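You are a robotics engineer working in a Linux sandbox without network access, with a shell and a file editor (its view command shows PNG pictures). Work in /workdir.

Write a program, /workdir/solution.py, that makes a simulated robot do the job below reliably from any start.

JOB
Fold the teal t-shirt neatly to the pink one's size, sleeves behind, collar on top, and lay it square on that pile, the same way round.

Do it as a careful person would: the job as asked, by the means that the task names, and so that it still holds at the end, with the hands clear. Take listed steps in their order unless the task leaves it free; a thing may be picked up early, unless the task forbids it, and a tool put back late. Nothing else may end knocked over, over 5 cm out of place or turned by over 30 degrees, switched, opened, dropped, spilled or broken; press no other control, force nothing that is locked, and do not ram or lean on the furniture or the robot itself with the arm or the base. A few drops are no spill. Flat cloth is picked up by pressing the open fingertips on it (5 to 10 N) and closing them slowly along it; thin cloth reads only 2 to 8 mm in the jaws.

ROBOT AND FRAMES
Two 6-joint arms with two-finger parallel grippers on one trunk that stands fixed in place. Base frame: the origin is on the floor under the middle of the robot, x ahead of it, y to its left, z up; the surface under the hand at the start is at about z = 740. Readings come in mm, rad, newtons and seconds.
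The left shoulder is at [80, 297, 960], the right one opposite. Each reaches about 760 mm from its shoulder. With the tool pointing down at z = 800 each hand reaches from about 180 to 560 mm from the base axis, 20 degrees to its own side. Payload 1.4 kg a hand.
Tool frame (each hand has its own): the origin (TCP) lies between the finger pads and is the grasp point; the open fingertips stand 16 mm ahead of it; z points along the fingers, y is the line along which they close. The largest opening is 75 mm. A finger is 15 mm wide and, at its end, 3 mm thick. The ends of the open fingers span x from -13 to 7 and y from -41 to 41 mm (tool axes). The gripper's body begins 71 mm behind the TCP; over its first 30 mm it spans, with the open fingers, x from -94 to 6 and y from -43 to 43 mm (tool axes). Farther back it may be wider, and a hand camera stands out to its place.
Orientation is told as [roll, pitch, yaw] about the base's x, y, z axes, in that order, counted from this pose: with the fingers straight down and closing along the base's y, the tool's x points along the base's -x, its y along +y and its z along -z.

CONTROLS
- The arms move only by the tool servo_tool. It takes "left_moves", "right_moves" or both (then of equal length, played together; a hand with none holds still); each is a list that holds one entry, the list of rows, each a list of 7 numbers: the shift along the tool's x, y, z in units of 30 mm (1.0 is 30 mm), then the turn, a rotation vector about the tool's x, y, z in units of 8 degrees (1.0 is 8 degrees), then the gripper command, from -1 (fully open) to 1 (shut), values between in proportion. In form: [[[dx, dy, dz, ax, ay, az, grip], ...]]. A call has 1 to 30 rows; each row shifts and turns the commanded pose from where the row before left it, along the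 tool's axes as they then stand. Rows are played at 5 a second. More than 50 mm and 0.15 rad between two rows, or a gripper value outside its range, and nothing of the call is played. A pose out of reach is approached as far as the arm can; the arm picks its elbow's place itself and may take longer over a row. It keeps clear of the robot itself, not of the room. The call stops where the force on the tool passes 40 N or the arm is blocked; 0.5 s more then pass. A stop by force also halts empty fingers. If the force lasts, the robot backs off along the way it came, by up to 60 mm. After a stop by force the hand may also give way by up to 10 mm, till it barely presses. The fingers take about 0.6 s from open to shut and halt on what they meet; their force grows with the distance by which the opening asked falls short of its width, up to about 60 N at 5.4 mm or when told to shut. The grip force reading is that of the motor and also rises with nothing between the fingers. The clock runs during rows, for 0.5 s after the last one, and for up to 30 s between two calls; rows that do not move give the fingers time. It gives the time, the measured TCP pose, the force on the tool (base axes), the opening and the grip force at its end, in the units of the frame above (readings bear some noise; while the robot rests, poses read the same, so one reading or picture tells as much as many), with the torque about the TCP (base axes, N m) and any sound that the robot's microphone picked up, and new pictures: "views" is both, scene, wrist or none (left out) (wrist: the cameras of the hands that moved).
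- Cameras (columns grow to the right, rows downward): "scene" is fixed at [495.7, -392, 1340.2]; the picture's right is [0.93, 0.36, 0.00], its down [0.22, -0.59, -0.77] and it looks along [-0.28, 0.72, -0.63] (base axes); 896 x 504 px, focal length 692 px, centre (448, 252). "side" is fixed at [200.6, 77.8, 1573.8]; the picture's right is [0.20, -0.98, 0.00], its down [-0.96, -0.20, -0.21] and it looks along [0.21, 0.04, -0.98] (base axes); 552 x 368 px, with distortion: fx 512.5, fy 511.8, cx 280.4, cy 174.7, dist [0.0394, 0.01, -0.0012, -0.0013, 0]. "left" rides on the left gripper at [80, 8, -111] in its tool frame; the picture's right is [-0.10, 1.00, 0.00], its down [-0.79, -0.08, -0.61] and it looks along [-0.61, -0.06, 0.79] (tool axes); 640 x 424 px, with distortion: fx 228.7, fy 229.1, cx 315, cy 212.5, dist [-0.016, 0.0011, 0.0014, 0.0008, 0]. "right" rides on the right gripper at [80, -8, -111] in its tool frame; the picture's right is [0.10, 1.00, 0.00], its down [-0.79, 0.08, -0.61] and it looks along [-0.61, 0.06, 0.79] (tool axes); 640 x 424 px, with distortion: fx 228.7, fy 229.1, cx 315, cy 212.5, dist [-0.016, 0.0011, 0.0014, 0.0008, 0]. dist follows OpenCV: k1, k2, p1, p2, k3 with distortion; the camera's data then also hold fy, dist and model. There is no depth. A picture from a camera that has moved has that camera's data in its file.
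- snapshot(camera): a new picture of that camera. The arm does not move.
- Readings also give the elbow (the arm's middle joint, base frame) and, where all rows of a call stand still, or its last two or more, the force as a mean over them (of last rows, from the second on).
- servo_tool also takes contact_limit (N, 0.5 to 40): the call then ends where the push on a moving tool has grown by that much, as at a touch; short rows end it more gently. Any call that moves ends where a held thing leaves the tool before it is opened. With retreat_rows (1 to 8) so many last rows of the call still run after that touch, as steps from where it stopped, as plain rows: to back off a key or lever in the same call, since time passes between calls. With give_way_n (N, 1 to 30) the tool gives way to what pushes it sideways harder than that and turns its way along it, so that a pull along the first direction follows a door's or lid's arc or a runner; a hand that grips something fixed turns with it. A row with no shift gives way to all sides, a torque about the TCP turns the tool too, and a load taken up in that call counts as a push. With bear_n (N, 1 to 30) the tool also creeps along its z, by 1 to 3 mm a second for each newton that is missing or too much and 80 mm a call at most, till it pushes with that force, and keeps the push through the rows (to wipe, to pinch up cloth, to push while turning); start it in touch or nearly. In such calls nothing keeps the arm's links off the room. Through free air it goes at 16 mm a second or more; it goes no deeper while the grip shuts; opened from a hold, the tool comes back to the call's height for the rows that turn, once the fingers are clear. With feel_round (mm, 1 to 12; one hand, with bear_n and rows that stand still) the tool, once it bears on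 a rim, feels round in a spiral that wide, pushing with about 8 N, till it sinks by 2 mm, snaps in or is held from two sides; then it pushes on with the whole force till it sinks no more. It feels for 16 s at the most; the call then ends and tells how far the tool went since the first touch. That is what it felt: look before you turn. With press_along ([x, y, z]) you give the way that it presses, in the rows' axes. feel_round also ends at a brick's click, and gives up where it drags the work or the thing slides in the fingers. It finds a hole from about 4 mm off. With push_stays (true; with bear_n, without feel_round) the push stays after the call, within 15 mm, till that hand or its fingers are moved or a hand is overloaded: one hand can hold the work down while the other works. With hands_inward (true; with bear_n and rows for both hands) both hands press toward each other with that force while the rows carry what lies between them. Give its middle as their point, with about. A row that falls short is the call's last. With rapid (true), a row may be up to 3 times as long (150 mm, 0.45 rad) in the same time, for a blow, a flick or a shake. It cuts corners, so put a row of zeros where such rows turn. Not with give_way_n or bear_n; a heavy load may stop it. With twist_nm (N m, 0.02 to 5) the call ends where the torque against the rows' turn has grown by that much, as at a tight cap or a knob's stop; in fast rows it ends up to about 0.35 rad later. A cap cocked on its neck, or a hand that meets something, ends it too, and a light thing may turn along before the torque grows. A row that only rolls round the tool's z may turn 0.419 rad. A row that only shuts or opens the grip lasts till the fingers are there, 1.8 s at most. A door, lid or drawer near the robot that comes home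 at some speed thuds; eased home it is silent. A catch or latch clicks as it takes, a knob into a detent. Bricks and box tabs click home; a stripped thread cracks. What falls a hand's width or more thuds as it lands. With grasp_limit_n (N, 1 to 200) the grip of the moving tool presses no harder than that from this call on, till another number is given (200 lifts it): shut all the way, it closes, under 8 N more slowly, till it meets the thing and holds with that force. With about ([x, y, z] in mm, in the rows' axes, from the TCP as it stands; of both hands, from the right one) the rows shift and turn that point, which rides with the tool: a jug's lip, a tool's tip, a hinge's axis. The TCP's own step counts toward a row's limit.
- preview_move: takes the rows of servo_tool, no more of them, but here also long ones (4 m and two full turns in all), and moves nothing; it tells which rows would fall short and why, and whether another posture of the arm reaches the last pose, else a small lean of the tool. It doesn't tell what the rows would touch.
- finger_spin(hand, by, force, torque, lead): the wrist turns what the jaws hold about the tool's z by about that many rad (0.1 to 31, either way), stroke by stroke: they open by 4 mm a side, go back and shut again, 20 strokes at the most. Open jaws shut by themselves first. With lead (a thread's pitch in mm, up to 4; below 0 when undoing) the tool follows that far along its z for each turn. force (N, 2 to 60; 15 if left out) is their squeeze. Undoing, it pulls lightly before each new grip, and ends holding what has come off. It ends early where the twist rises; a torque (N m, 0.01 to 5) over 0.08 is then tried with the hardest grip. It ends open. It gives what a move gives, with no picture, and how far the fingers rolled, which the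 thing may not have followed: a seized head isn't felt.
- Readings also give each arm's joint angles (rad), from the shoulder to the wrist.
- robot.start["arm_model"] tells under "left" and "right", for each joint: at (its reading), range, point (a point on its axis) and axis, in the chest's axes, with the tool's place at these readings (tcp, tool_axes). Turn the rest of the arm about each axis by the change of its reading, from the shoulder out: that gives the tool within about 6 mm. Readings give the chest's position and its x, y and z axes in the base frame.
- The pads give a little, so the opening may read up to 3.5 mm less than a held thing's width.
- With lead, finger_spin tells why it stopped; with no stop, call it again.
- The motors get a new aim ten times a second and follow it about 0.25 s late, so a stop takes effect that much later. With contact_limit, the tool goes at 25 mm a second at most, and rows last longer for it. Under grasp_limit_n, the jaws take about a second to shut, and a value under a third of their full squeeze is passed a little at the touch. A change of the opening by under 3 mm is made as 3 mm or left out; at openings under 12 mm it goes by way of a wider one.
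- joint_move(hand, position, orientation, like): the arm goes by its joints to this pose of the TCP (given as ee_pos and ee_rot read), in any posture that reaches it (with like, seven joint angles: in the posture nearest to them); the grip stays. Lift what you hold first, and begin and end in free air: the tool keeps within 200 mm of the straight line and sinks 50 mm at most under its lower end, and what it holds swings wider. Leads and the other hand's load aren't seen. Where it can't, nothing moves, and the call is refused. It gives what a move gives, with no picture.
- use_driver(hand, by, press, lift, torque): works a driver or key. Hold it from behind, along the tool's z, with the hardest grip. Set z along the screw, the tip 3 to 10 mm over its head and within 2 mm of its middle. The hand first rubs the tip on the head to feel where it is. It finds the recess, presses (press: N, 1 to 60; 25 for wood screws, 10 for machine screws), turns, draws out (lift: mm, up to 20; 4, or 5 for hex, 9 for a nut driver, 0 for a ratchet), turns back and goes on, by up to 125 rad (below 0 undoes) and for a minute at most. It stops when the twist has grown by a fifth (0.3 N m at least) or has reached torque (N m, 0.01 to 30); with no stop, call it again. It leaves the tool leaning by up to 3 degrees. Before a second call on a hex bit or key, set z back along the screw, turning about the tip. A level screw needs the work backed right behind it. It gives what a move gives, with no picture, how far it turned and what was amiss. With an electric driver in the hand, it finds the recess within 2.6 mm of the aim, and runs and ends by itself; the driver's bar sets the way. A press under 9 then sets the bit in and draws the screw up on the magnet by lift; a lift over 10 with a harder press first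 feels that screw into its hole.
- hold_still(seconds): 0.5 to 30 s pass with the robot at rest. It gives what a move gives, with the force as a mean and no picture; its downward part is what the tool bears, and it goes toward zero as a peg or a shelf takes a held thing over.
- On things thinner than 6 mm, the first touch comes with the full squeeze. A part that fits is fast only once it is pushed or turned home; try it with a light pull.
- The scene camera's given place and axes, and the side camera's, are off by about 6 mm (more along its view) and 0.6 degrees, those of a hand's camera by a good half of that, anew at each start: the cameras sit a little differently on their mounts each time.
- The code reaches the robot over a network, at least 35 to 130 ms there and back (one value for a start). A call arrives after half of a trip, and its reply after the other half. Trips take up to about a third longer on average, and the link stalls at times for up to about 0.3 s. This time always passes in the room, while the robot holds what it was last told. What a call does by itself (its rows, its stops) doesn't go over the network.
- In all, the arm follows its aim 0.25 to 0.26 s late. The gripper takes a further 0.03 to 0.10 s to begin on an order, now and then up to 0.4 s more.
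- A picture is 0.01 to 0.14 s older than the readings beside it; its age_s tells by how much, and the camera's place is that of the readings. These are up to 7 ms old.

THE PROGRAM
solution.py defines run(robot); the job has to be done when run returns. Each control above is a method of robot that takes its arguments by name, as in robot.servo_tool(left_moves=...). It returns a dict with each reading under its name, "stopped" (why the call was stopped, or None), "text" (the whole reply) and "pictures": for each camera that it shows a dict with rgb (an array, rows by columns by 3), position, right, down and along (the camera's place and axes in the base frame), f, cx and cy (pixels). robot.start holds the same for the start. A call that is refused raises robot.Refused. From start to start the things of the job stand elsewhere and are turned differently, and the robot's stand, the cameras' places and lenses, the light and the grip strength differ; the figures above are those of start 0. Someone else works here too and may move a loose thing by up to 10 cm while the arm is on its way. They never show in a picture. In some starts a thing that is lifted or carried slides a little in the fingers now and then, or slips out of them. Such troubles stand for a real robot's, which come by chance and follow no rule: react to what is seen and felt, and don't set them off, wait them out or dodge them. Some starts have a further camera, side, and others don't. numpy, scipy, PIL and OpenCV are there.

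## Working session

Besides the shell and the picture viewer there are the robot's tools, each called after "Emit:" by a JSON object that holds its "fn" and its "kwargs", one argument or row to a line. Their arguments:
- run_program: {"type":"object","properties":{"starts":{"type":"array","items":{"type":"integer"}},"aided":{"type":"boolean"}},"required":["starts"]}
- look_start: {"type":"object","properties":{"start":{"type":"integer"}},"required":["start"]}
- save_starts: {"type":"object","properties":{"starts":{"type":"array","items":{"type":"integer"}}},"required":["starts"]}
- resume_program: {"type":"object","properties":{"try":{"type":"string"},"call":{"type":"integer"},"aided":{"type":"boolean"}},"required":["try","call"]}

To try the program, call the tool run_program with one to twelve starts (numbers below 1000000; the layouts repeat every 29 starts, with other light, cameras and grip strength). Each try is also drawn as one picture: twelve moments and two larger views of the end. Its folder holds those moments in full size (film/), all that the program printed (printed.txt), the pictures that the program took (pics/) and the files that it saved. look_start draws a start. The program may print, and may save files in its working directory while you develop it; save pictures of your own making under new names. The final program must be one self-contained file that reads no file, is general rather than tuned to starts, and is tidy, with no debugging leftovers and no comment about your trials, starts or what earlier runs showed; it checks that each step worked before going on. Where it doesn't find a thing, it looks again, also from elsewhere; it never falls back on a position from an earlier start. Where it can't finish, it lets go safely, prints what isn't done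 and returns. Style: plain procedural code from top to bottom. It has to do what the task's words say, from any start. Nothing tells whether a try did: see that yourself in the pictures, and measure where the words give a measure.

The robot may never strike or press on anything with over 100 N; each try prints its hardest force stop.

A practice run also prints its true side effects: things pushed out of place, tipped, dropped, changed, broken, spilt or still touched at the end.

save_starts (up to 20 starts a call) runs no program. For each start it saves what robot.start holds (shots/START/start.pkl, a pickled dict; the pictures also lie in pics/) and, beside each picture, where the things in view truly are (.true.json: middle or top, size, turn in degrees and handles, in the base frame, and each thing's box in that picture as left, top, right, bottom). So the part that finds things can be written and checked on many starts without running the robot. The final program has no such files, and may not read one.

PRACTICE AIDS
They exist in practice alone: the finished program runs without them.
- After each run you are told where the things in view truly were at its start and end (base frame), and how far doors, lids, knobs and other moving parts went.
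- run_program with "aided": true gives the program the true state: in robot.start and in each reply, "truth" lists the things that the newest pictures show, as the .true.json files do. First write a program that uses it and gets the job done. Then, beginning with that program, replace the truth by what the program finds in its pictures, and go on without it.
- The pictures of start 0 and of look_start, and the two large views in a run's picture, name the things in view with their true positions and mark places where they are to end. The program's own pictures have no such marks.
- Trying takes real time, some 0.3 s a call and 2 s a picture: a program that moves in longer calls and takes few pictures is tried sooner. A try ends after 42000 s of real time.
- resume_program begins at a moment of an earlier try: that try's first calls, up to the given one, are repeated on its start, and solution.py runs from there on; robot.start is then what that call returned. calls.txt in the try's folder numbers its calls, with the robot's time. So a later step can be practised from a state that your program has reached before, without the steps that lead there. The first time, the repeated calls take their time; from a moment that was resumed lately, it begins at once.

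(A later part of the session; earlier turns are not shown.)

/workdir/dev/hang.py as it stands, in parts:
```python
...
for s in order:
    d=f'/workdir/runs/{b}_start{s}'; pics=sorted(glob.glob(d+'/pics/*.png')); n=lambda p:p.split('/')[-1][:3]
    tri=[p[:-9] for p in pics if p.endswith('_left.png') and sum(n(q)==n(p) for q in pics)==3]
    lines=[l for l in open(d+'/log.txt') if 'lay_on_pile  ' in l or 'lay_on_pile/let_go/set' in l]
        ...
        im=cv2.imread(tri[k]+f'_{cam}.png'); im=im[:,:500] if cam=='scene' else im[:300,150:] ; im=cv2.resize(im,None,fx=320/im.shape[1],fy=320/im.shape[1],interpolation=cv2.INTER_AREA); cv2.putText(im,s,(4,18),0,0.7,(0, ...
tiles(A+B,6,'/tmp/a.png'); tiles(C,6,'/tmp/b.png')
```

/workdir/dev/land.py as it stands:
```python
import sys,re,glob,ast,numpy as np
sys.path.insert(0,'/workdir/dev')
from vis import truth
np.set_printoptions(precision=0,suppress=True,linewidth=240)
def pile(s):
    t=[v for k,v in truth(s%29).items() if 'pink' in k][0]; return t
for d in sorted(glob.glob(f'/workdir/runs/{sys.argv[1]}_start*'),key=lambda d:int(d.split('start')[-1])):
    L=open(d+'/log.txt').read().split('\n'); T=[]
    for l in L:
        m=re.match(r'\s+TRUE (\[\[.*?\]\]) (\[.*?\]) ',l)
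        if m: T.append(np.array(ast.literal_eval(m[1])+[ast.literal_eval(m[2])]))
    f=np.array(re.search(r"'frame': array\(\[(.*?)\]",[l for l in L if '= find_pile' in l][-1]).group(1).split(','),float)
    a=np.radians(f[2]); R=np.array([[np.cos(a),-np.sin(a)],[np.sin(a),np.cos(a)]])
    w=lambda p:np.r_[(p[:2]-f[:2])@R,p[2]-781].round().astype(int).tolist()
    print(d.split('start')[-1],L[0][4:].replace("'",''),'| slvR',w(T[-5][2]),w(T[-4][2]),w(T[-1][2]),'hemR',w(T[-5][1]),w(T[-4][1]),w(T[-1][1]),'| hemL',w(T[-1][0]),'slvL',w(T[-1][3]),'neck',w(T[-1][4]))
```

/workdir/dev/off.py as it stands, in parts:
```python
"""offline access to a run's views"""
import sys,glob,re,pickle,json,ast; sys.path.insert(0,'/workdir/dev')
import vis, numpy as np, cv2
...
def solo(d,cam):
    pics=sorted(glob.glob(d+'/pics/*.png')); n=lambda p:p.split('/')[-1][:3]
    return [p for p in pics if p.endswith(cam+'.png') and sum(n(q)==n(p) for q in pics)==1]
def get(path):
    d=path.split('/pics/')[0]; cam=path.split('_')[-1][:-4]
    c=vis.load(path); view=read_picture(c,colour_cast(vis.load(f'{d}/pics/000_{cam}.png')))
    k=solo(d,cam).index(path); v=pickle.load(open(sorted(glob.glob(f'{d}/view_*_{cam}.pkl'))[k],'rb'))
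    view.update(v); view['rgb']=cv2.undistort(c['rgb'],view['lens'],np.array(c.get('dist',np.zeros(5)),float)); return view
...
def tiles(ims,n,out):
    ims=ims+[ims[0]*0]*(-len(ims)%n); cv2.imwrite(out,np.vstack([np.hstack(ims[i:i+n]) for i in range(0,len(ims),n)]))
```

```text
truly, parts that move: white card box inner wall turns from 90 (shut) to 0 (open) degrees: 0 at the start, 0 to 0 on the way, 0 at the end; white card box wall top turns from 90 (shut) to 0 (open) degrees: 0 at the start, 0 to 0 on the way, 0 at the end; white card box front wall turns from 90 (shut) to 0 (open) degrees: -0 at the start, -0 to -0 on the way, -0 at the end; white card box left front ear turns from 90 (shut) to 0 (open) degrees: 0 at the start, 0 to 0 on the way, 0 at the end; white card box left side turns from 90 (shut) to 0 (open) degrees: 0 at the start, 0 to 0 on the way, 0 at the end; white card box left back ear turns from 90 (shut) to 0 (open) degrees: 0 at the start, 0 to 0 on the way, 0 at the end; white card box back wall turns from 90 (shut) to 0 (open) degrees: -0 at the start, -0 to -0 on the way, -0 at the end; white card box right front ear turns from 90 (shut) to 0 (open) degrees: 0 at the start, 0 to 0 on the way, 0 at the end
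beyond the far, left, near and right edge: [ 4.  8. -6. 15.]

start 1: the program ran to its end; ended at 141 s after 89 calls; force stops 0; side effects: none; picture: runs/016_start1/film.png
truly, at the start (base frame, mm): teal t-shirt middle [432.0, 127.0, 742.0], its own corners (two of the hem, then the upper outer ends) [[169.0, 304.0, 742.0], [176.0, -61.0, 743.0], [564.0, -145.0, 743.0], [553.0, 404.0, 743.0]], the middle of its top edge [656.0, 132.0, 742.0], 100% lying open; folded pink t-shirt middle [324.0, -346.0, 771.0], turned -90.0 degrees; folded grey t-shirt middle [321.0, -343.0, 750.0], turned -92.0 degrees
truly, at the end (base frame, mm): teal t-shirt middle [321.0, -340.0, 795.0], its own corners (two of the hem, then the upper outer ends) [[445.0, -272.0, 780.0], [424.0, -359.0, 783.0], [322.0, -312.0, 783.0], [360.0, -353.0, 787.0]], the middle of its top edge [440.0, -338.0, 789.0], 28% lying open; white card box right front ear middle [212.0, -532.0, 741.0], turned to 0.0 degrees (shut 90.0, open 0.0); white card box front wall middle [313.0, -533.0, 741.0], turned to -0.0 degrees (shut 90.0, open 0.0); white card box wall top middle [313.0, -510.0, 741.0], turned to 0.0 degrees (shut 90.0, open 0.0); white card box right side middle [212.0, -623.0, 741.0], turned to 0.0 degrees (shut 90.0, open 0.0); white card box inner wall middle [313.0, -488.0, 741.0], turned to 0.0 degrees (shut 90.0, open 0.0); white card box middle [313.0, -623.0, 741.0], turned 180.0 degrees; folded pink t-shirt middle [324.0, -346.0, 771.0], turned -90.0 degrees; white card box right back ear middle [212.0, -713.0, 741.0], turned to 0.0 degrees (shut 90.0, open 0.0); white card box left front ear middle [413.0, -532.0, 741.0], turned to 0.0 degrees (shut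 90.0, open 0.0); white card box back wall middle [313.0, -714.0, 741.0], turned to -0.0 degrees (shut 90.0, open 0.0); folded grey t-shirt middle [321.0, -343.0, 750.0], turned -92.0 degrees; white card box left side middle [413.0, -623.0, 741.0], turned to 0.0 degrees (shut 90.0, open 0.0); brown heat tape middle [483.0, -520.0, 748.0], turned -90.0 degrees; white card box left back ear middle [413.0, -713.0, 741.0], turned to 0.0 degrees (shut 90.0, open 0.0); blue tin middle [483.0, -610.0, 748.0], turned -90.0 degrees
truly, parts that move: white card box inner wall turns from 90 (shut) to 0 (open) degrees: 0 at the start, 0 to 0 on the way, 0 at the end; white card box wall top turns from 90 (shut) to 0 (open) degrees: 0 at the start, 0 to 0 on the way, 0 at the end; white card box front wall turns from 90 (shut) to 0 (open) degrees: -0 at the start, -0 to -0 on the way, -0 at the end; white card box left front ear turns from 90 (shut) to 0 (open) degrees: 0 at the start, 0 to 0 on the way, 0 at the end; white card box left side turns from 90 (shut) to 0 (open) degrees: 0 at the start, 0 to 0 on the way, 0 at the end; white card box back wall turns from 90 (shut) to 0 (open) degrees: -0 at the start, -0 to -0 on the way, -0 at the end; white card box left back ear turns from 90 (shut) to 0 (open) degrees: 0 at the start, 0 to 0 on the way, 0 at the end; white card box right front ear turns from 90 (shut) to 0 (open) degrees: 0 at the start, 0 to 0 on the way, 0 at the end
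beyond the far, left, near and right edge: [17. 13. -5. 24.]

start 2: the program ran to its end; ended at 150 s after 89 calls; force stops 0; side effects: none; picture: runs/016_start2/film.png
truly, at the start (base frame, mm): teal t-shirt middle [475.0, 139.0, 742.0], its own corners (two of the hem, then the upper outer ends) [[227.0, 337.0, 742.0], [205.0, -27.0, 743.0], [585.0, -142.0, 743.0], [618.0, 405.0, 743.0]], the middle of its top edge [699.0, 125.0, 742.0], 100% lying open; folded pink t-shirt middle [348.0, -340.0, 771.0], turned -86.0 degrees; folded grey t-shirt middle [348.0, -334.0, 750.0], turned -88.0 degrees
truly, at the end (base frame, mm): teal t-shirt middle [308.0, -343.0, 794.0], its own corners (two of the hem, then the upper outer ends) [[278.0, -405.0, 794.0], [314.0, -296.0, 787.0], [326.0, -292.0, 782.0], [396.0, -320.0, 787.0]], the middle of its top edge [448.0, -332.0, 783.0], 30% lying open; white card box right front ear middle [212.0, -532.0, 741.0], turned to 0.0 degrees (shut 90.0, open 0.0); white card box front wall middle [313.0, -533.0, 741.0], turned to -0.0 degrees (shut 90.0, open 0.0); white card box wall top middle [313.0, -510.0, 741.0], turned to 0.0 degrees (shut 90.0, open 0.0); white card box right side middle [212.0, -623.0, 741.0], turned to 0.0 degrees (shut 90.0, open 0.0); white card box inner wall middle [313.0, -488.0, 741.0], turned to 0.0 degrees (shut 90.0, open 0.0); white card box middle [313.0, -623.0, 741.0], turned 180.0 degrees; white card box right back ear middle [212.0, -713.0, 741.0], turned to 0.0 degrees (shut 90.0, open 0.0); white card box left front ear middle [413.0, -532.0, 741.0], turned to 0.0 degrees (shut 90.0, open 0.0); folded pink t-shirt middle [348.0, -340.0, 771.0], turned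 -86.0 degrees; white card box back wall middle [313.0, -714.0, 741.0], turned to -0.0 degrees (shut 90.0, open 0.0); white card box left side middle [413.0, -623.0, 741.0], turned to 0.0 degrees (shut 90.0, open 0.0); folded grey t-shirt middle [348.0, -334.0, 750.0], turned -88.0 degrees; brown heat tape middle [483.0, -520.0, 748.0], turned -90.0 degrees; white card box left back ear middle [413.0, -713.0, 741.0], turned to 0.0 degrees (shut 90.0, open 0.0); blue tin middle [483.0, -610.0, 748.0], turned -90.0 degrees
truly, parts that move: white card box inner wall turns from 90 (shut) to 0 (open) degrees: 0 at the start, 0 to 0 on the way, 0 at the end; white card box wall top turns from 90 (shut) to 0 (open) degrees: 0 at the start, 0 to 0 on the way, 0 at the end; white card box front wall turns from 90 (shut) to 0 (open) degrees: -0 at the start, -0 to -0 on the way, -0 at the end; white card box left front ear turns from 90 (shut) to 0 (open) degrees: 0 at the start, 0 to 0 on the way, 0 at the end; white card box left side turns from 90 (shut) to 0 (open) degrees: 0 at the start, 0 to 0 on the way, 0 at the end; white card box back wall turns from 90 (shut) to 0 (open) degrees: -0 at the start, -0 to -0 on the way, -0 at the end; white card box left back ear turns from 90 (shut) to 0 (open) degrees: 0 at the start, 0 to 0 on the way, 0 at the end; white card box right front ear turns from 90 (shut) to 0 (open) degrees: 0 at the start, 0 to 0 on the way, 0 at the end
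beyond the far, left, near and right edge: [-6. 26. 36. -2.]

start 22: the program crashed; ended at 73 s after 43 calls; force stops 0; side effects: teal tee is still touched; picture: runs/016_start22/film.png
truly, at the start (base frame, mm): teal t-shirt middle [483.0, 137.0, 742.0], its own corners (two of the hem, then the upper outer ends) [[241.0, 342.0, 742.0], [208.0, -21.0, 743.0], [585.0, -148.0, 742.0], [634.0, 399.0, 742.0]], the middle of its top edge [706.0, 117.0, 742.0], 100% lying open; folded pink t-shirt middle [335.0, -330.0, 771.0], turned -81.0 degrees; folded grey t-shirt middle [335.0, -321.0, 750.0], turned -84.0 degrees; white card box inner wall middle [313.0, -488.0, 741.0], turned to 0.0 degrees (shut 90.0, open 0.0)
truly, at the end (base frame, mm): teal t-shirt middle [484.0, 138.0, 743.0], its own corners (two of the hem, then the upper outer ends) [[268.0, 342.0, 742.0], [232.0, -20.0, 742.0], [564.0, -142.0, 742.0], [614.0, 401.0, 741.0]], the middle of its top edge [690.0, 120.0, 742.0], 97% lying open; folded grey t-shirt middle [335.0, -321.0, 750.0], turned -84.0 degrees; folded pink t-shirt middle [335.0, -330.0, 771.0], turned -81.0 degrees
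truly, parts that move: white card box inner wall turns from 90 (shut) to 0 (open) degrees: 0 at the start, 0 to 0 on the way, 0 at the end; white card box wall top turns from 90 (shut) to 0 (open) degrees: 0 at the start, 0 to 0 on the way, 0 at the end; white card box front wall turns from 90 (shut) to 0 (open) degrees: -0 at the start, -0 to -0 on the way, -0 at the end; white card box left front ear turns from 90 (shut) to 0 (open) degrees: 0 at the start, 0 to 0 on the way, 0 at the end; white card box left side turns from 90 (shut) to 0 (open) degrees: 0 at the start, 0 to 0 on the way, 0 at the end; white card box left back ear turns from 90 (shut) to 0 (open) degrees: 0 at the start, 0 to 0 on the way, 0 at the end; white card box back wall turns from 90 (shut) to 0 (open) degrees: -0 at the start, -0 to -0 on the way, -0 at the end
Traceback (most recent call last):
  File "solution.py", line 756, in run
    _run(robot)
    ~~~~^^^^^^^
  File "solution.py", line 697, in run
    take_middle(rig, shirt)
    ~~~~~~~~~~~^^^^^^^^^^^^
  File "solution.py", line 606, in take_middle
    if min(met for _, _, met in fits.values()) > 0.5 and pinch(rig, {h: grip(h, fits[h][0]) for h in HANDS}):
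                                                         ~~~~~^^^^^^^^^^^^^^^^^^^^^^^^^^^^^^^^^^^^^^^^^^^^^^
  File "solution.py", line 753, in pinch
    log('  grips', {h: np.array(g) for h, g in grips.items()}); return _pinch(rig, grips)
                                                                       ~~~~~~^^^^^^^^^^^^
  File "solution.py", line 585, in pinch
    bear(rig, hands, [*range(PINCH - 4, 7, -4), 0, 0, 0], 0.9)
    ~~~~^^^^^^^^^^^^^^^^^^^^^^^^^^^^^^^^^^^^^^^^^^^^^^^^^^^^^^
  File "solution.py", line 267, in bear
    play(rig, rows, bear_n=6, press_along=np.mean([downs[h] for h in group], axis=0).tolist())
    ~~~~^^^^^^^^^^^^^^^^^^^^^^^^^^^^^^^^^^^^^^^^^^^^^^^^^^^^^^^^^^^^^^^^^^^^^^^^^^^^^^^^^^^^^^
  File "solution.py", line 722, in play
    _play(rig, rows, **kw, **({'views': 'both'} if extra else {})); r = rig['now']; N[0] += 1
    ~~~~~^^^^^^^^^^^^^^^^^^^^^^^^^^^^^^^^^^^^^^^^^^^^^^^^^^^^^^^^^
  File "solution.py", line 215, in play
    rig['now'] = rig['robot'].servo_tool(**{hand + '_moves': [rows[hand]] for hand in rows}, **options)
                 ~~~~~~~~~~~~~~~~~~~~~~~^^^^^^^^^^^^^^^^^^^^^^^^^^^^^^^^^^^^^^^^^^^^^^^^^^^^^^^^^^^^^^^
Refused: the controller broke the call off; the robot may have moved

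start 7: the program ran to its end; ended at 145 s after 89 calls; force stops 0; side effects: none; picture: runs/016_start7/film.png
truly, at the start (base frame, mm): teal t-shirt middle [434.0, 131.0, 742.0], its own corners (two of the hem, then the upper outer ends) [[169.0, 305.0, 742.0], [181.0, -60.0, 743.0], [570.0, -139.0, 742.0], [552.0, 410.0, 743.0]], the middle of its top edge [658.0, 138.0, 742.0], 100% lying open; folded pink t-shirt middle [391.0, -349.0, 771.0], turned -89.0 degrees; folded grey t-shirt middle [388.0, -346.0, 750.0], turned -92.0 degrees
truly, at the end (base frame, mm): teal t-shirt middle [379.0, -349.0, 796.0], its own corners (two of the hem, then the upper outer ends) [[503.0, -288.0, 783.0], [477.0, -366.0, 783.0], [384.0, -320.0, 783.0], [417.0, -331.0, 788.0]], the middle of its top edge [499.0, -345.0, 788.0], 28% lying open; white card box right front ear middle [212.0, -532.0, 741.0], turned to 0.0 degrees (shut 90.0, open 0.0); white card box right side middle [212.0, -623.0, 741.0], turned to 0.0 degrees (shut 90.0, open 0.0); white card box front wall middle [313.0, -533.0, 741.0], turned to -0.0 degrees (shut 90.0, open 0.0); white card box wall top middle [313.0, -510.0, 741.0], turned to 0.0 degrees (shut 90.0, open 0.0); white card box inner wall middle [313.0, -488.0, 741.0], turned to 0.0 degrees (shut 90.0, open 0.0); white card box middle [313.0, -623.0, 741.0], turned 180.0 degrees; white card box right back ear middle [212.0, -713.0, 741.0], turned to 0.0 degrees (shut 90.0, open 0.0); white card box left front ear middle [413.0, -532.0, 741.0], turned to 0.0 degrees (shut 90.0, open 0.0); white card box back wall middle [313.0, -714.0, 741.0], turned to -0.0 degrees (shut 90.0, open 0.0); white card box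 left side middle [413.0, -623.0, 741.0], turned to 0.0 degrees (shut 90.0, open 0.0); folded pink t-shirt middle [391.0, -349.0, 771.0], turned -89.0 degrees; folded grey t-shirt middle [388.0, -346.0, 750.0], turned -92.0 degrees; brown heat tape middle [483.0, -520.0, 748.0], turned -90.0 degrees; white card box left back ear middle [413.0, -713.0, 741.0], turned to 0.0 degrees (shut 90.0, open 0.0); blue tin middle [483.0, -610.0, 748.0], turned -90.0 degrees
truly, parts that move: white card box inner wall turns from 90 (shut) to 0 (open) degrees: 0 at the start, 0 to 0 on the way, 0 at the end; white card box wall top turns from 90 (shut) to 0 (open) degrees: 0 at the start, 0 to 0 on the way, 0 at the end; white card box front wall turns from 90 (shut) to 0 (open) degrees: -0 at the start, -0 to -0 on the way, -0 at the end; white card box left front ear turns from 90 (shut) to 0 (open) degrees: 0 at the start, 0 to 0 on the way, 0 at the end; white card box left side turns from 90 (shut) to 0 (open) degrees: 0 at the start, 0 to 0 on the way, 0 at the end; white card box left back ear turns from 90 (shut) to 0 (open) degrees: 0 at the start, 0 to 0 on the way, 0 at the end; white card box back wall turns from 90 (shut) to 0 (open) degrees: -0 at the start, -0 to -0 on the way, -0 at the end; white card box right front ear turns from 90 (shut) to 0 (open) degrees: 0 at the start, 0 to 0 on the way, 0 at the end
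beyond the far, left, near and right edge: [ 9.  6. -1. 26.]

start 21: the program ran to its end; ended at 145 s after 89 calls; force stops 0; side effects: none; picture: runs/016_start21/film.png
truly, at the start (base frame, mm): teal t-shirt middle [447.0, 95.0, 742.0], its own corners (two of the hem, then the upper outer ends) [[187.0, 277.0, 742.0], [187.0, -87.0, 743.0], [574.0, -180.0, 743.0], [574.0, 369.0, 743.0]], the middle of its top edge [671.0, 95.0, 742.0], 100% lying open; folded pink t-shirt middle [396.0, -340.0, 771.0], turned -78.0 degrees; folded grey t-shirt middle [396.0, -330.0, 750.0], turned -80.0 degrees
truly, at the end (base frame, mm): teal t-shirt middle [394.0, -341.0, 797.0], its own corners (two of the hem, then the upper outer ends) [[493.0, -233.0, 783.0], [481.0, -324.0, 783.0], [375.0, -327.0, 782.0], [443.0, -327.0, 791.0]], the middle of its top edge [507.0, -327.0, 790.0], 26% lying open; white card box right front ear middle [212.0, -532.0, 741.0], turned to 0.0 degrees (shut 90.0, open 0.0); white card box front wall middle [313.0, -533.0, 741.0], turned to -0.0 degrees (shut 90.0, open 0.0); white card box wall top middle [313.0, -510.0, 741.0], turned to 0.0 degrees (shut 90.0, open 0.0); white card box inner wall middle [313.0, -488.0, 741.0], turned to 0.0 degrees (shut 90.0, open 0.0); white card box right side middle [212.0, -623.0, 741.0], turned to 0.0 degrees (shut 90.0, open 0.0); white card box middle [313.0, -623.0, 741.0], turned 180.0 degrees; white card box left front ear middle [413.0, -532.0, 741.0], turned to 0.0 degrees (shut 90.0, open 0.0); white card box right back ear middle [212.0, -713.0, 741.0], turned to 0.0 degrees (shut 90.0, open 0.0); white card box back wall middle [313.0, -714.0, 741.0],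 turned to -0.0 degrees (shut 90.0, open 0.0); white card box left side middle [413.0, -623.0, 741.0], turned to 0.0 degrees (shut 90.0, open 0.0); folded pink t-shirt middle [396.0, -340.0, 771.0], turned -78.0 degrees; brown heat tape middle [483.0, -520.0, 748.0], turned -90.0 degrees; folded grey t-shirt middle [396.0, -330.0, 750.0], turned -80.0 degrees; blue tin middle [483.0, -610.0, 748.0], turned -90.0 degrees; white card box left back ear middle [413.0, -713.0, 741.0], turned to 0.0 degrees (shut 90.0, open 0.0)
truly, parts that move: white card box inner wall turns from 90 (shut) to 0 (open) degrees: 0 at the start, 0 to 0 on the way, 0 at the end; white card box wall top turns from 90 (shut) to 0 (open) degrees: 0 at the start, 0 to 0 on the way, 0 at the end; white card box right front ear turns from 90 (shut) to 0 (open) degrees: 0 at the start, 0 to 0 on the way, 0 at the end; white card box front wall turns from 90 (shut) to 0 (open) degrees: -0 at the start, -0 to -0 on the way, -0 at the end; white card box left front ear turns from 90 (shut) to 0 (open) degrees: 0 at the start, 0 to 0 on the way, 0 at the end; white card box right side turns from 90 (shut) to 0 (open) degrees: 0 at the start, 0 to 0 on the way, 0 at the end; white card box left side turns from 90 (shut) to 0 (open) degrees: 0 at the start, 0 to 0 on the way, 0 at the end; white card box right back ear turns from 90 (shut) to 0 (open) degrees: 0 at the start, 0 to 0 on the way, 0 at the end
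beyond the far, left, near and right edge: [  4.  12. -12.  36.]
```

```bash
cd /workdir; for s in 17 22 8; do grep -E "take_middle|grips" runs/016_start$s/log.txt | head -14 | cut -c1-170; tail -2 runs/016_start$s/calls.txt | cut -c1-400; done; grep -h "= calib" runs/016_start*/log.txt | cut -c1-260
```

```text
 35 take_middle                t=54.6 l [464.5 296.1 872.8] [  0.   0. -81.] F [-5.  1. -1.] w 21.6 0.1 
 35 take_middle                t=54.6 r [455.  -18.2 866.5] [-3. -6. 58.] F [-2. -1.  1.] w 21.6 0.0 
    match take_middle frame [209.2 146.3  -1.8] moved [-3.6 -0.6 -0.4] lean [-0.4 -0.  -1. ] met 0.99 1052
    match take_middle frame [213.8 147.   -0.9] moved [1.  0.2 0.6] lean [ 0.2  0.1 -3.6] met 1.00 1015
  grips {'left': array([464. , 293.3, -81.8,   0. ]), 'right': array([461.5, -11.7,  69.1,   0. ])}
 39 take_middle/pinch          t=56.4 l [466.8 294.2 780. ] [  1.  -0. -82.] F [ 5. -1. -1.] w 41.6 0.2 
 39 take_middle/pinch          t=56.4 r [462.1 -13.4 781.6] [-2. -3. 68.] F [-8. -6. -0.] w 41.6 0.1 
 41 take_middle/pinch          t=57.7 l [463.7 293.1 755.7] [  0.   1. -82.] F [-1.  0.  1.] w 41.6 0.1 
 41 take_middle/pinch          t=57.7 r [459.8 -13.4 756.5] [-1. -3. 68.] F [-7. -7.  0.] w 41.6 0.0 
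 42 take_middle/pinch/bear     t=59.9 l [463.8 292.2 737.5] [  1.   0. -82.] F [ 1. -1.  4.] w 41.6 0.1 
 42 take_middle/pinch/bear     t=59.9 r [460.4 -13.5 738.9] [-2. -3. 68.] F [4. 2. 3.] w 41.6 0.1 
41 57.7 s servo_tool
42 59.9 s servo_tool
 35 take_middle                t=58.1 l [497.4 288.5 871.4] [  3.  -1. -87.] F [-6.  0. -0.] w 22.4 0.1 
 35 take_middle                t=58.1 r [465.7 -25.4 874.3] [-3. -7. 63.] F [-4. -2. -0.] w 22.4 0.0 
    match take_middle frame [232.  161.3  -6. ] moved [-1.4  2.1 -0.6] lean [-0.4  0.1 -0.2] met 0.99 978
    match take_middle frame [231.2 158.8  -5. ] moved [-2.2 -0.4  0.5] lean [ 0.  -0.1 -2.4] met 1.00 1138
  grips {'left': array([496.9, 289.2, -86. ,   0. ]), 'right': array([466.8, -17.3,  65. ,   0. ])}
 39 take_middle/pinch          t=60.3 l [498.  288.5 782.6] [  2.  -1. -88.] F [ 1. -1.  0.] w 42.4 0.1 
 39 take_middle/pinch          t=60.3 r [465.8 -16.4 777.1] [-1. -1. 64.] F [-5. -4.  0.] w 42.4 0.1 
 41 take_middle/pinch          t=61.9 l [496.1 289.  756.2] [  2.  -1. -88.] F [-0.  0.  1.] w 42.4 0.0 
 41 take_middle/pinch          t=61.9 r [466.6 -17.1 757. ] [-0. -0. 64.] F [-7. -4.  2.] w 42.4 0.2 
 42 take_middle/pinch/bear     t=64.2 l [494.9 289.4 738.5] [  2.  -1. -88.] F [ 1. -0.  4.] w 42.4 0.1 
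 42 take_middle/pinch/bear     t=64.2 r [466.3 -18.3 739. ] [-0. -1. 64.] F [-0.  1.  4.] w 42.4 0.0 
41 61.9 s servo_tool
42 64.2 s servo_tool
 35 take_middle                t=58.6 l [498.1 360.  870.3] [ -3.   1. -81.] F [ 2.  1. -1.] w 22.6 0.1 
 35 take_middle                t=58.6 r [490.6  56.5 873.8] [ -3. -24.  73.] F [-8. -6. -2.] w 22.6 0.0 
    match take_middle frame [242.2 212.1  -1.3] moved [-4.1 -0.5 -0.6] lean [-0.2  0.  -2.4] met 0.99 1016
    match take_middle frame [247.3 210.7  -0.6] moved [ 1.1 -1.9  0.1] lean [ 0.1  0.1 -3.6] met 1.00 925
  grips {'left': array([495.7, 361.2, -81.3,   0. ]), 'right': array([495.7,  53.1,  69.4,  16. ])}
 39 take_middle/pinch          t=60.8 l [495.3 359.5 781.9] [ -3.   1. -81.] F [0. 0. 1.] w 42.6 0.0 
 39 take_middle/pinch          t=60.8 r [497.1  55.2 777.7] [  0. -20.  72.] F [-6. -4.  0.] w 42.6 0.0 
 41 take_middle/pinch          t=62.5 l [495.  360.8 756.1] [ -3.   1. -81.] F [-3.  0.  1.] w 42.6 0.1 
 41 take_middle/pinch          t=62.5 r [493.1  50.9 755.2] [  1. -18.  72.] F [-8. -5.  1.] w 42.6 0.1 
 42 take_middle/pinch/bear     t=64.7 l [494.9 360.4 738. ] [ -3.   1. -81.] F [-5. -0.  4.] w 42.6 0.2 
 43 take_middle/pinch/bear     t=67.0 r [490.3  49.3 744.2] [  1. -18.  72.] F [1. 1. 3.] w 42.6 0.1 
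 44 take_middle/pinch/bear     t=71.7 l [499.6 362.7 737.9] [ -2.   1. -81.] F [-0. -0.  9.] w 2.9 56.3 
 45 take_middle/pinch/bear     t=74.7 r [491.2  53.  743.4] [ -0. -21.  72.] F [2. 2. 6.] w 3.2 55.8 
 46 take_middle/pinch/set_fingers t=75.8 l [499.5 362.7 737.9] [ -2.   1. -81.] F [-0. -0.  8.] w 2.9 55.6 
90 153.2 s snapshot
91 153.4 s snapshot
  = calibrate [172.8 117.4   1.4] {'left': array([  0.8,   0.3,   0.1,   0.1,  -1.4,   0.9,  -4. , -11.6,  -0.3,   1.4,  -0.6,  -9.3]), 'right': array([ 0.1, -0.4,  1.5, -1.1,  1.2,  0.1,  2.2, -1.6, -1.7,  0.3,  0.5, -4.7])} 
  = calibrate [191.5 154.8   0.2] {'left': array([  1.2,   0.1,  -0.2,  -3. ,  -0.4,   2.6, -29.3,  -7.7,  -0.5,   1.6,   1.5, -10.1]), 'right': array([ 0.5, -0.2,  1.5,  0.8,  0.6,  2. ,  4.4, -2.7, -2.9, -0.1, -2.2, -3.5])} 
  = calibrate [183.7  86.9   0.1] {'left': array([-0.5,  0.1,  1.4, -1.5, -1.7, -1.6, -4. , -8. ,  3.8, -5.1, -0.9, -0. ]), 'right': array([ -0.1,  -0.8,   1.6,  -4.7,   1.2,   3.2, -17.5,  -4.6,  -2.6,  -2.7,   4.3,  -4. ])} 
  = calibrate [210.1 184.1   0.8] {'left': array([  0.7,   0.3,  -0.1,  -1. ,   1.2,   4.7, -10.1,  -0.6,  -1.4,   1.2,   1. ,  -8.2]), 'right': array([-0.7, -0.3,  1.5,  1.8, -0.4,  3.5,  7.7,  1.8, -2. ,  4.7, -1.2, -6.6])} 
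  = calibrate [212.8 146.9  -1.4] {'left': array([ 0.9,  0.3,  0.3,  0.2,  0.4,  0.5, -1. ,  4.9, -1.5,  1.4, -0.3,  1.8]), 'right': array([-0.4, -0.3,  1.6,  2.2,  0.2, -2. , 14.7, 11.8, -1.9, -6.1, -4.4, -3.1])} 
  = calibrate [215.4 153.4  -3.2] {'left': array([ 1.1,  0.3,  0.6,  2.1,  0.1,  1.1,  7. , -8.3, -1.5, -3.8,  2.7, -7.2]), 'right': array([ 0.8, -0.5,  1. , -0.8,  2.5, -0.3,  2.3,  0.9, -1.6, -2.4,  1.8, -3. ])} 
  = calibrate [181.1  91.7   0.2] {'left': array([ 0.6,  0.2,  0.7,  1.1,  0.4, -3.4, -0.3, -1.6,  1.2,  3.8,  1.6, -4.3]), 'right': array([ 0. , -0.1,  1.7,  0.4, -0.3,  2. ,  2. , -5. , -1.4,  3.6, -2.2, -9.7])} 
  = calibrate [233.4 159.2  -5.5] {'left': array([-0. ,  0.2,  0.9,  1.2, -0.4, -1.9, 17.9, -1.8,  0.7, -1.1, -2.1, -5.3]), 'right': array([-0.6, -0.4,  1.2, -0.5,  0.3, -1.7,  7.6,  3.5, -3.1,  2.4, -1.5, -5.4])} 
  = calibrate [279.  169.6  -0. ] {'left': array([ -0.1,  -0.4,  -0.1,  -4.6,  -1.7,   0.9, -30.5,  -2.9,  -2.5,  -0.4,   3.8, -11.5]), 'right': array([ 0.1, -0.6,  1.1,  1.2,  1.6, -1.2,  1.1,  7. , -3. , -1.3,  0. , -7.6])} 
  = calibrate [176.9 140.9   0.9] {'left': array([  0.6,   0.5,  -0.8,  -2.8,  -2.2,   2.5, -23.8,  -2.2,  -0.5,   6.4,   2.1,  -9.1]), 'right': array([  0.5,  -0.4,   0.5,  -3.1,   0.6,   3.6, -15.3,   4. ,  -1.3,   0.8,  -1.5,  -9.6])} 
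  = calibrate [178.1 122.7   2. ] {'left': array([ 0.7,  0.4,  0.3,  0.7, -1.4, -0.8,  2.7, -6.3,  0.3, -0.4, -2.2, -8.8]), 'right': array([ 0.7, -0.4,  0.8, -0.9,  2.4,  0.6,  3.4,  2. , -1.1, -0.7, -1.7, -4.2])} 
  = calibrate [246.3 212.6  -0.7] {'left': array([  0.5,  -0.1,  -0.1,  -3. ,   0.6,   1.1, -16.4,   4.8,  -2. ,   9.1,  -1.6,  -9.6]), 'right': array([ 0.1, -0.4,  0.7,  0.7,  2.5,  2.4,  2.7, 11.7, -2.6,  1.8,  0.6, -2.5])} 
```

```bash
cd /workdir; mkdir -p runs_bad; mv runs/016_start17 runs/016_start22 runs_bad/; python3 dev/fin.py 016; python3 dev/land.py 016; mv runs_bad/* runs/
```

```text
1 {} | slvR [1, 60, 56] [-2, 41, 7] [-1, 42, 2] hemR [101, 90, 129] [100, -8, 2] [99, -8, 2] | hemL [123, 78, -1] slvL [35, 0, 6] neck [116, 12, 8]
2 {RISE: 8} | slvR [-18, 53, 46] [-16, 57, 2] [-17, 57, 1] hemR [-18, 83, 67] [-30, 54, 16] [-30, 54, 6] | hemL [-77, -51, 13] slvL [49, 21, 6] neck [100, 4, 2]
4 {} | slvR [-31, 41, 56] [-28, 35, 3] [-28, 35, 1] hemR [80, 84, 123] [72, -19, 2] [72, -20, 2] | hemL [123, 77, 2] slvL [36, 0, 12] neck [103, -20, 16]
7 {RISE: 8} | slvR [-11, 46, 52] [-10, 34, 6] [-10, 34, 2] hemR [83, 83, 120] [81, -16, 3] [81, -16, 2] | hemL [111, 60, 2] slvL [23, 22, 7] neck [104, 4, 7]
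8 {} | slvR [5, 36, 58] [-2, 23, 4] [-2, 24, 1] hemR [76, 82, 126] [75, -36, 2] [75, -36, 2] | hemL [120, 57, 2] slvL [38, -42, 16] neck [114, 1, 4]
11 {RISE: -8} | slvR [17, 48, 57] [-3, 32, 5] [-3, 33, 2] hemR [102, 95, 124] [90, -8, 2] [90, -10, 2] | hemL [119, 72, 2] slvL [53, 28, 1] neck [118, 7, 5]
12 {RISE: -8} | slvR [14, 48, 50] [11, 50, 2] [9, 50, 1] hemR [120, 95, 130] [113, -18, 6] [113, -17, 2] | hemL [116, 88, 2] slvL [20, -18, 11] neck [106, 9, 11]
13 {RISE: 8} | slvR [-25, 38, 56] [12, 29, 3] [12, 29, 1] hemR [56, 100, 108] [81, -13, 2] [81, -13, 2] | hemL [124, 74, 3] slvL [43, -6, 11] neck [116, 6, 8]
21 {} | slvR [-3, 29, 51] [-14, 24, 2] [-14, 24, 1] hemR [93, 106, 122] [90, 2, 2] [90, 2, 2] | hemL [123, 88, 2] slvL [53, 8, 10] neck [115, -7, 9]
27 {} | slvR [25, 37, 63] [12, 26, 4] [11, 26, 1] hemR [113, 87, 134] [87, -31, 2] [86, -30, 2] | hemL [123, 74, 3] slvL [32, -17, 4] neck [118, 11, 7]
```

View /tmp/top.png

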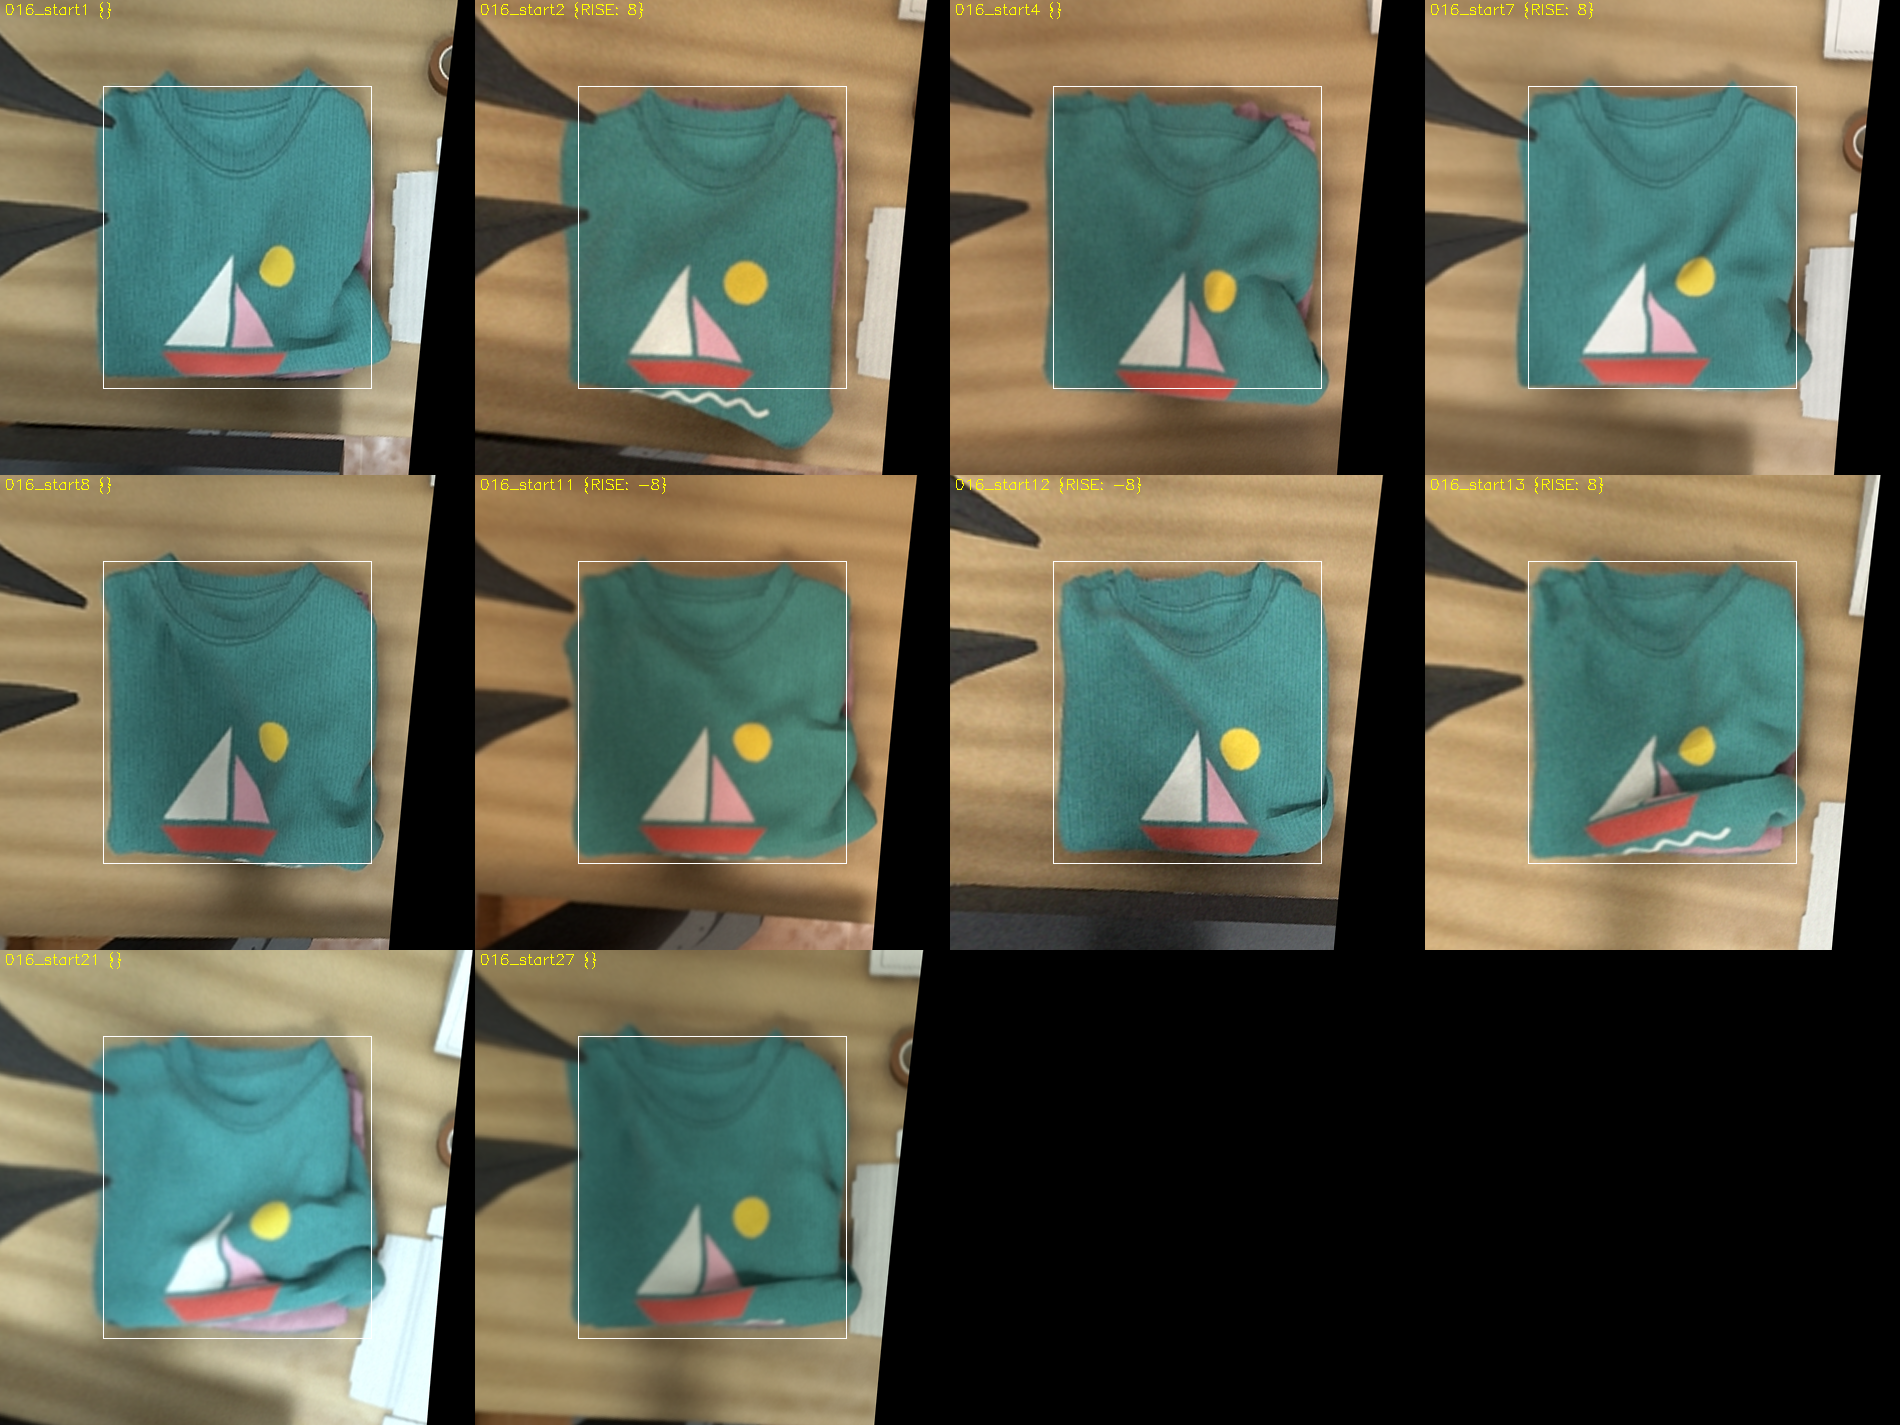

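```bash
cd /workdir; for d in runs/016_start* runs/014_start*; do echo -n "$d: "; grep "take_middle/pinch/bear" $d/log.txt | awk '{printf "%s%s ", $1, $4}'; echo; done; cat > /tmp/seq.py <<'E'
import sys; sys.path.insert(0,'/workdir/dev')
from off import *
b=sys.argv[1]; ims=[]
for s in sys.argv[2].split(','):
    d=f'/workdir/runs/{b}_start{s}'; pics=sorted(glob.glob(d+'/pics/*.png')); n=lambda p:p.split('/')[-1][:3]
    tri=[p[:-9] for p in pics if p.endswith('_left.png') and sum(n(q)==n(p) for q in pics)==3]
    for cam in sys.argv[3].split(','):
      for t in tri[-3:]:
        p=t+f'_{cam}.png'
        if cam=='side': p=d+'/pics/%03d_side.png'%(int(t[-3:])+1)
        im=cv2.imread(p)
        if im is None: im=np.zeros((424,640,3),np.uint8)
        im=im[:,:600] if cam=='scene' else im; im=cv2.resize(im,(630,420),interpolation=cv2.INTER_AREA); cv2.putText(im,s+cam,(4,18),0,0.7,(0,255,255),2); ims.append(im)
tiles(ims,3,'/tmp/a.png')
E
python3 /tmp/seq.py 016 13 right,left,scene,side
```

```text
runs/016_start1: 42l 42r 43l 43r 
runs/016_start11: 42l 42r 43l 43r 
runs/016_start12: 46l 46r 47l 47r 
runs/016_start13: 42l 42r 43l 43r 
runs/016_start17: 42l 42r 
runs/016_start2: 42l 42r 43l 43r 
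runs/016_start21: 42l 42r 43l 43r 
runs/016_start22: 42l 42r 
runs/016_start27: 42l 43r 44l 45r 
runs/016_start4: 42l 42r 43l 43r 
runs/016_start7: 42l 42r 43l 43r 
runs/016_start8: 42l 43r 44l 45r 
runs/014_start0: 17l 17r 18l 18r 
runs/014_start1: 19l 19r 20l 20r 
runs/014_start11: 17l 17r 18l 18r 
runs/014_start12: 19l 19r 20l 20r 
runs/014_start13: 17l 17r 18l 18r 
runs/014_start17: 17l 17r 18l 18r 
runs/014_start22: 19l 19r 20l 20r 
runs/014_start26: 17l 17r 18l 18r 
runs/014_start27: 17l 18r 19l 20r 
runs/014_start4: 17l 17r 18l 18r 
runs/014_start7: 17l 17r 18l 18r 
runs/014_start8: 17l 18r 19l 20r 
```

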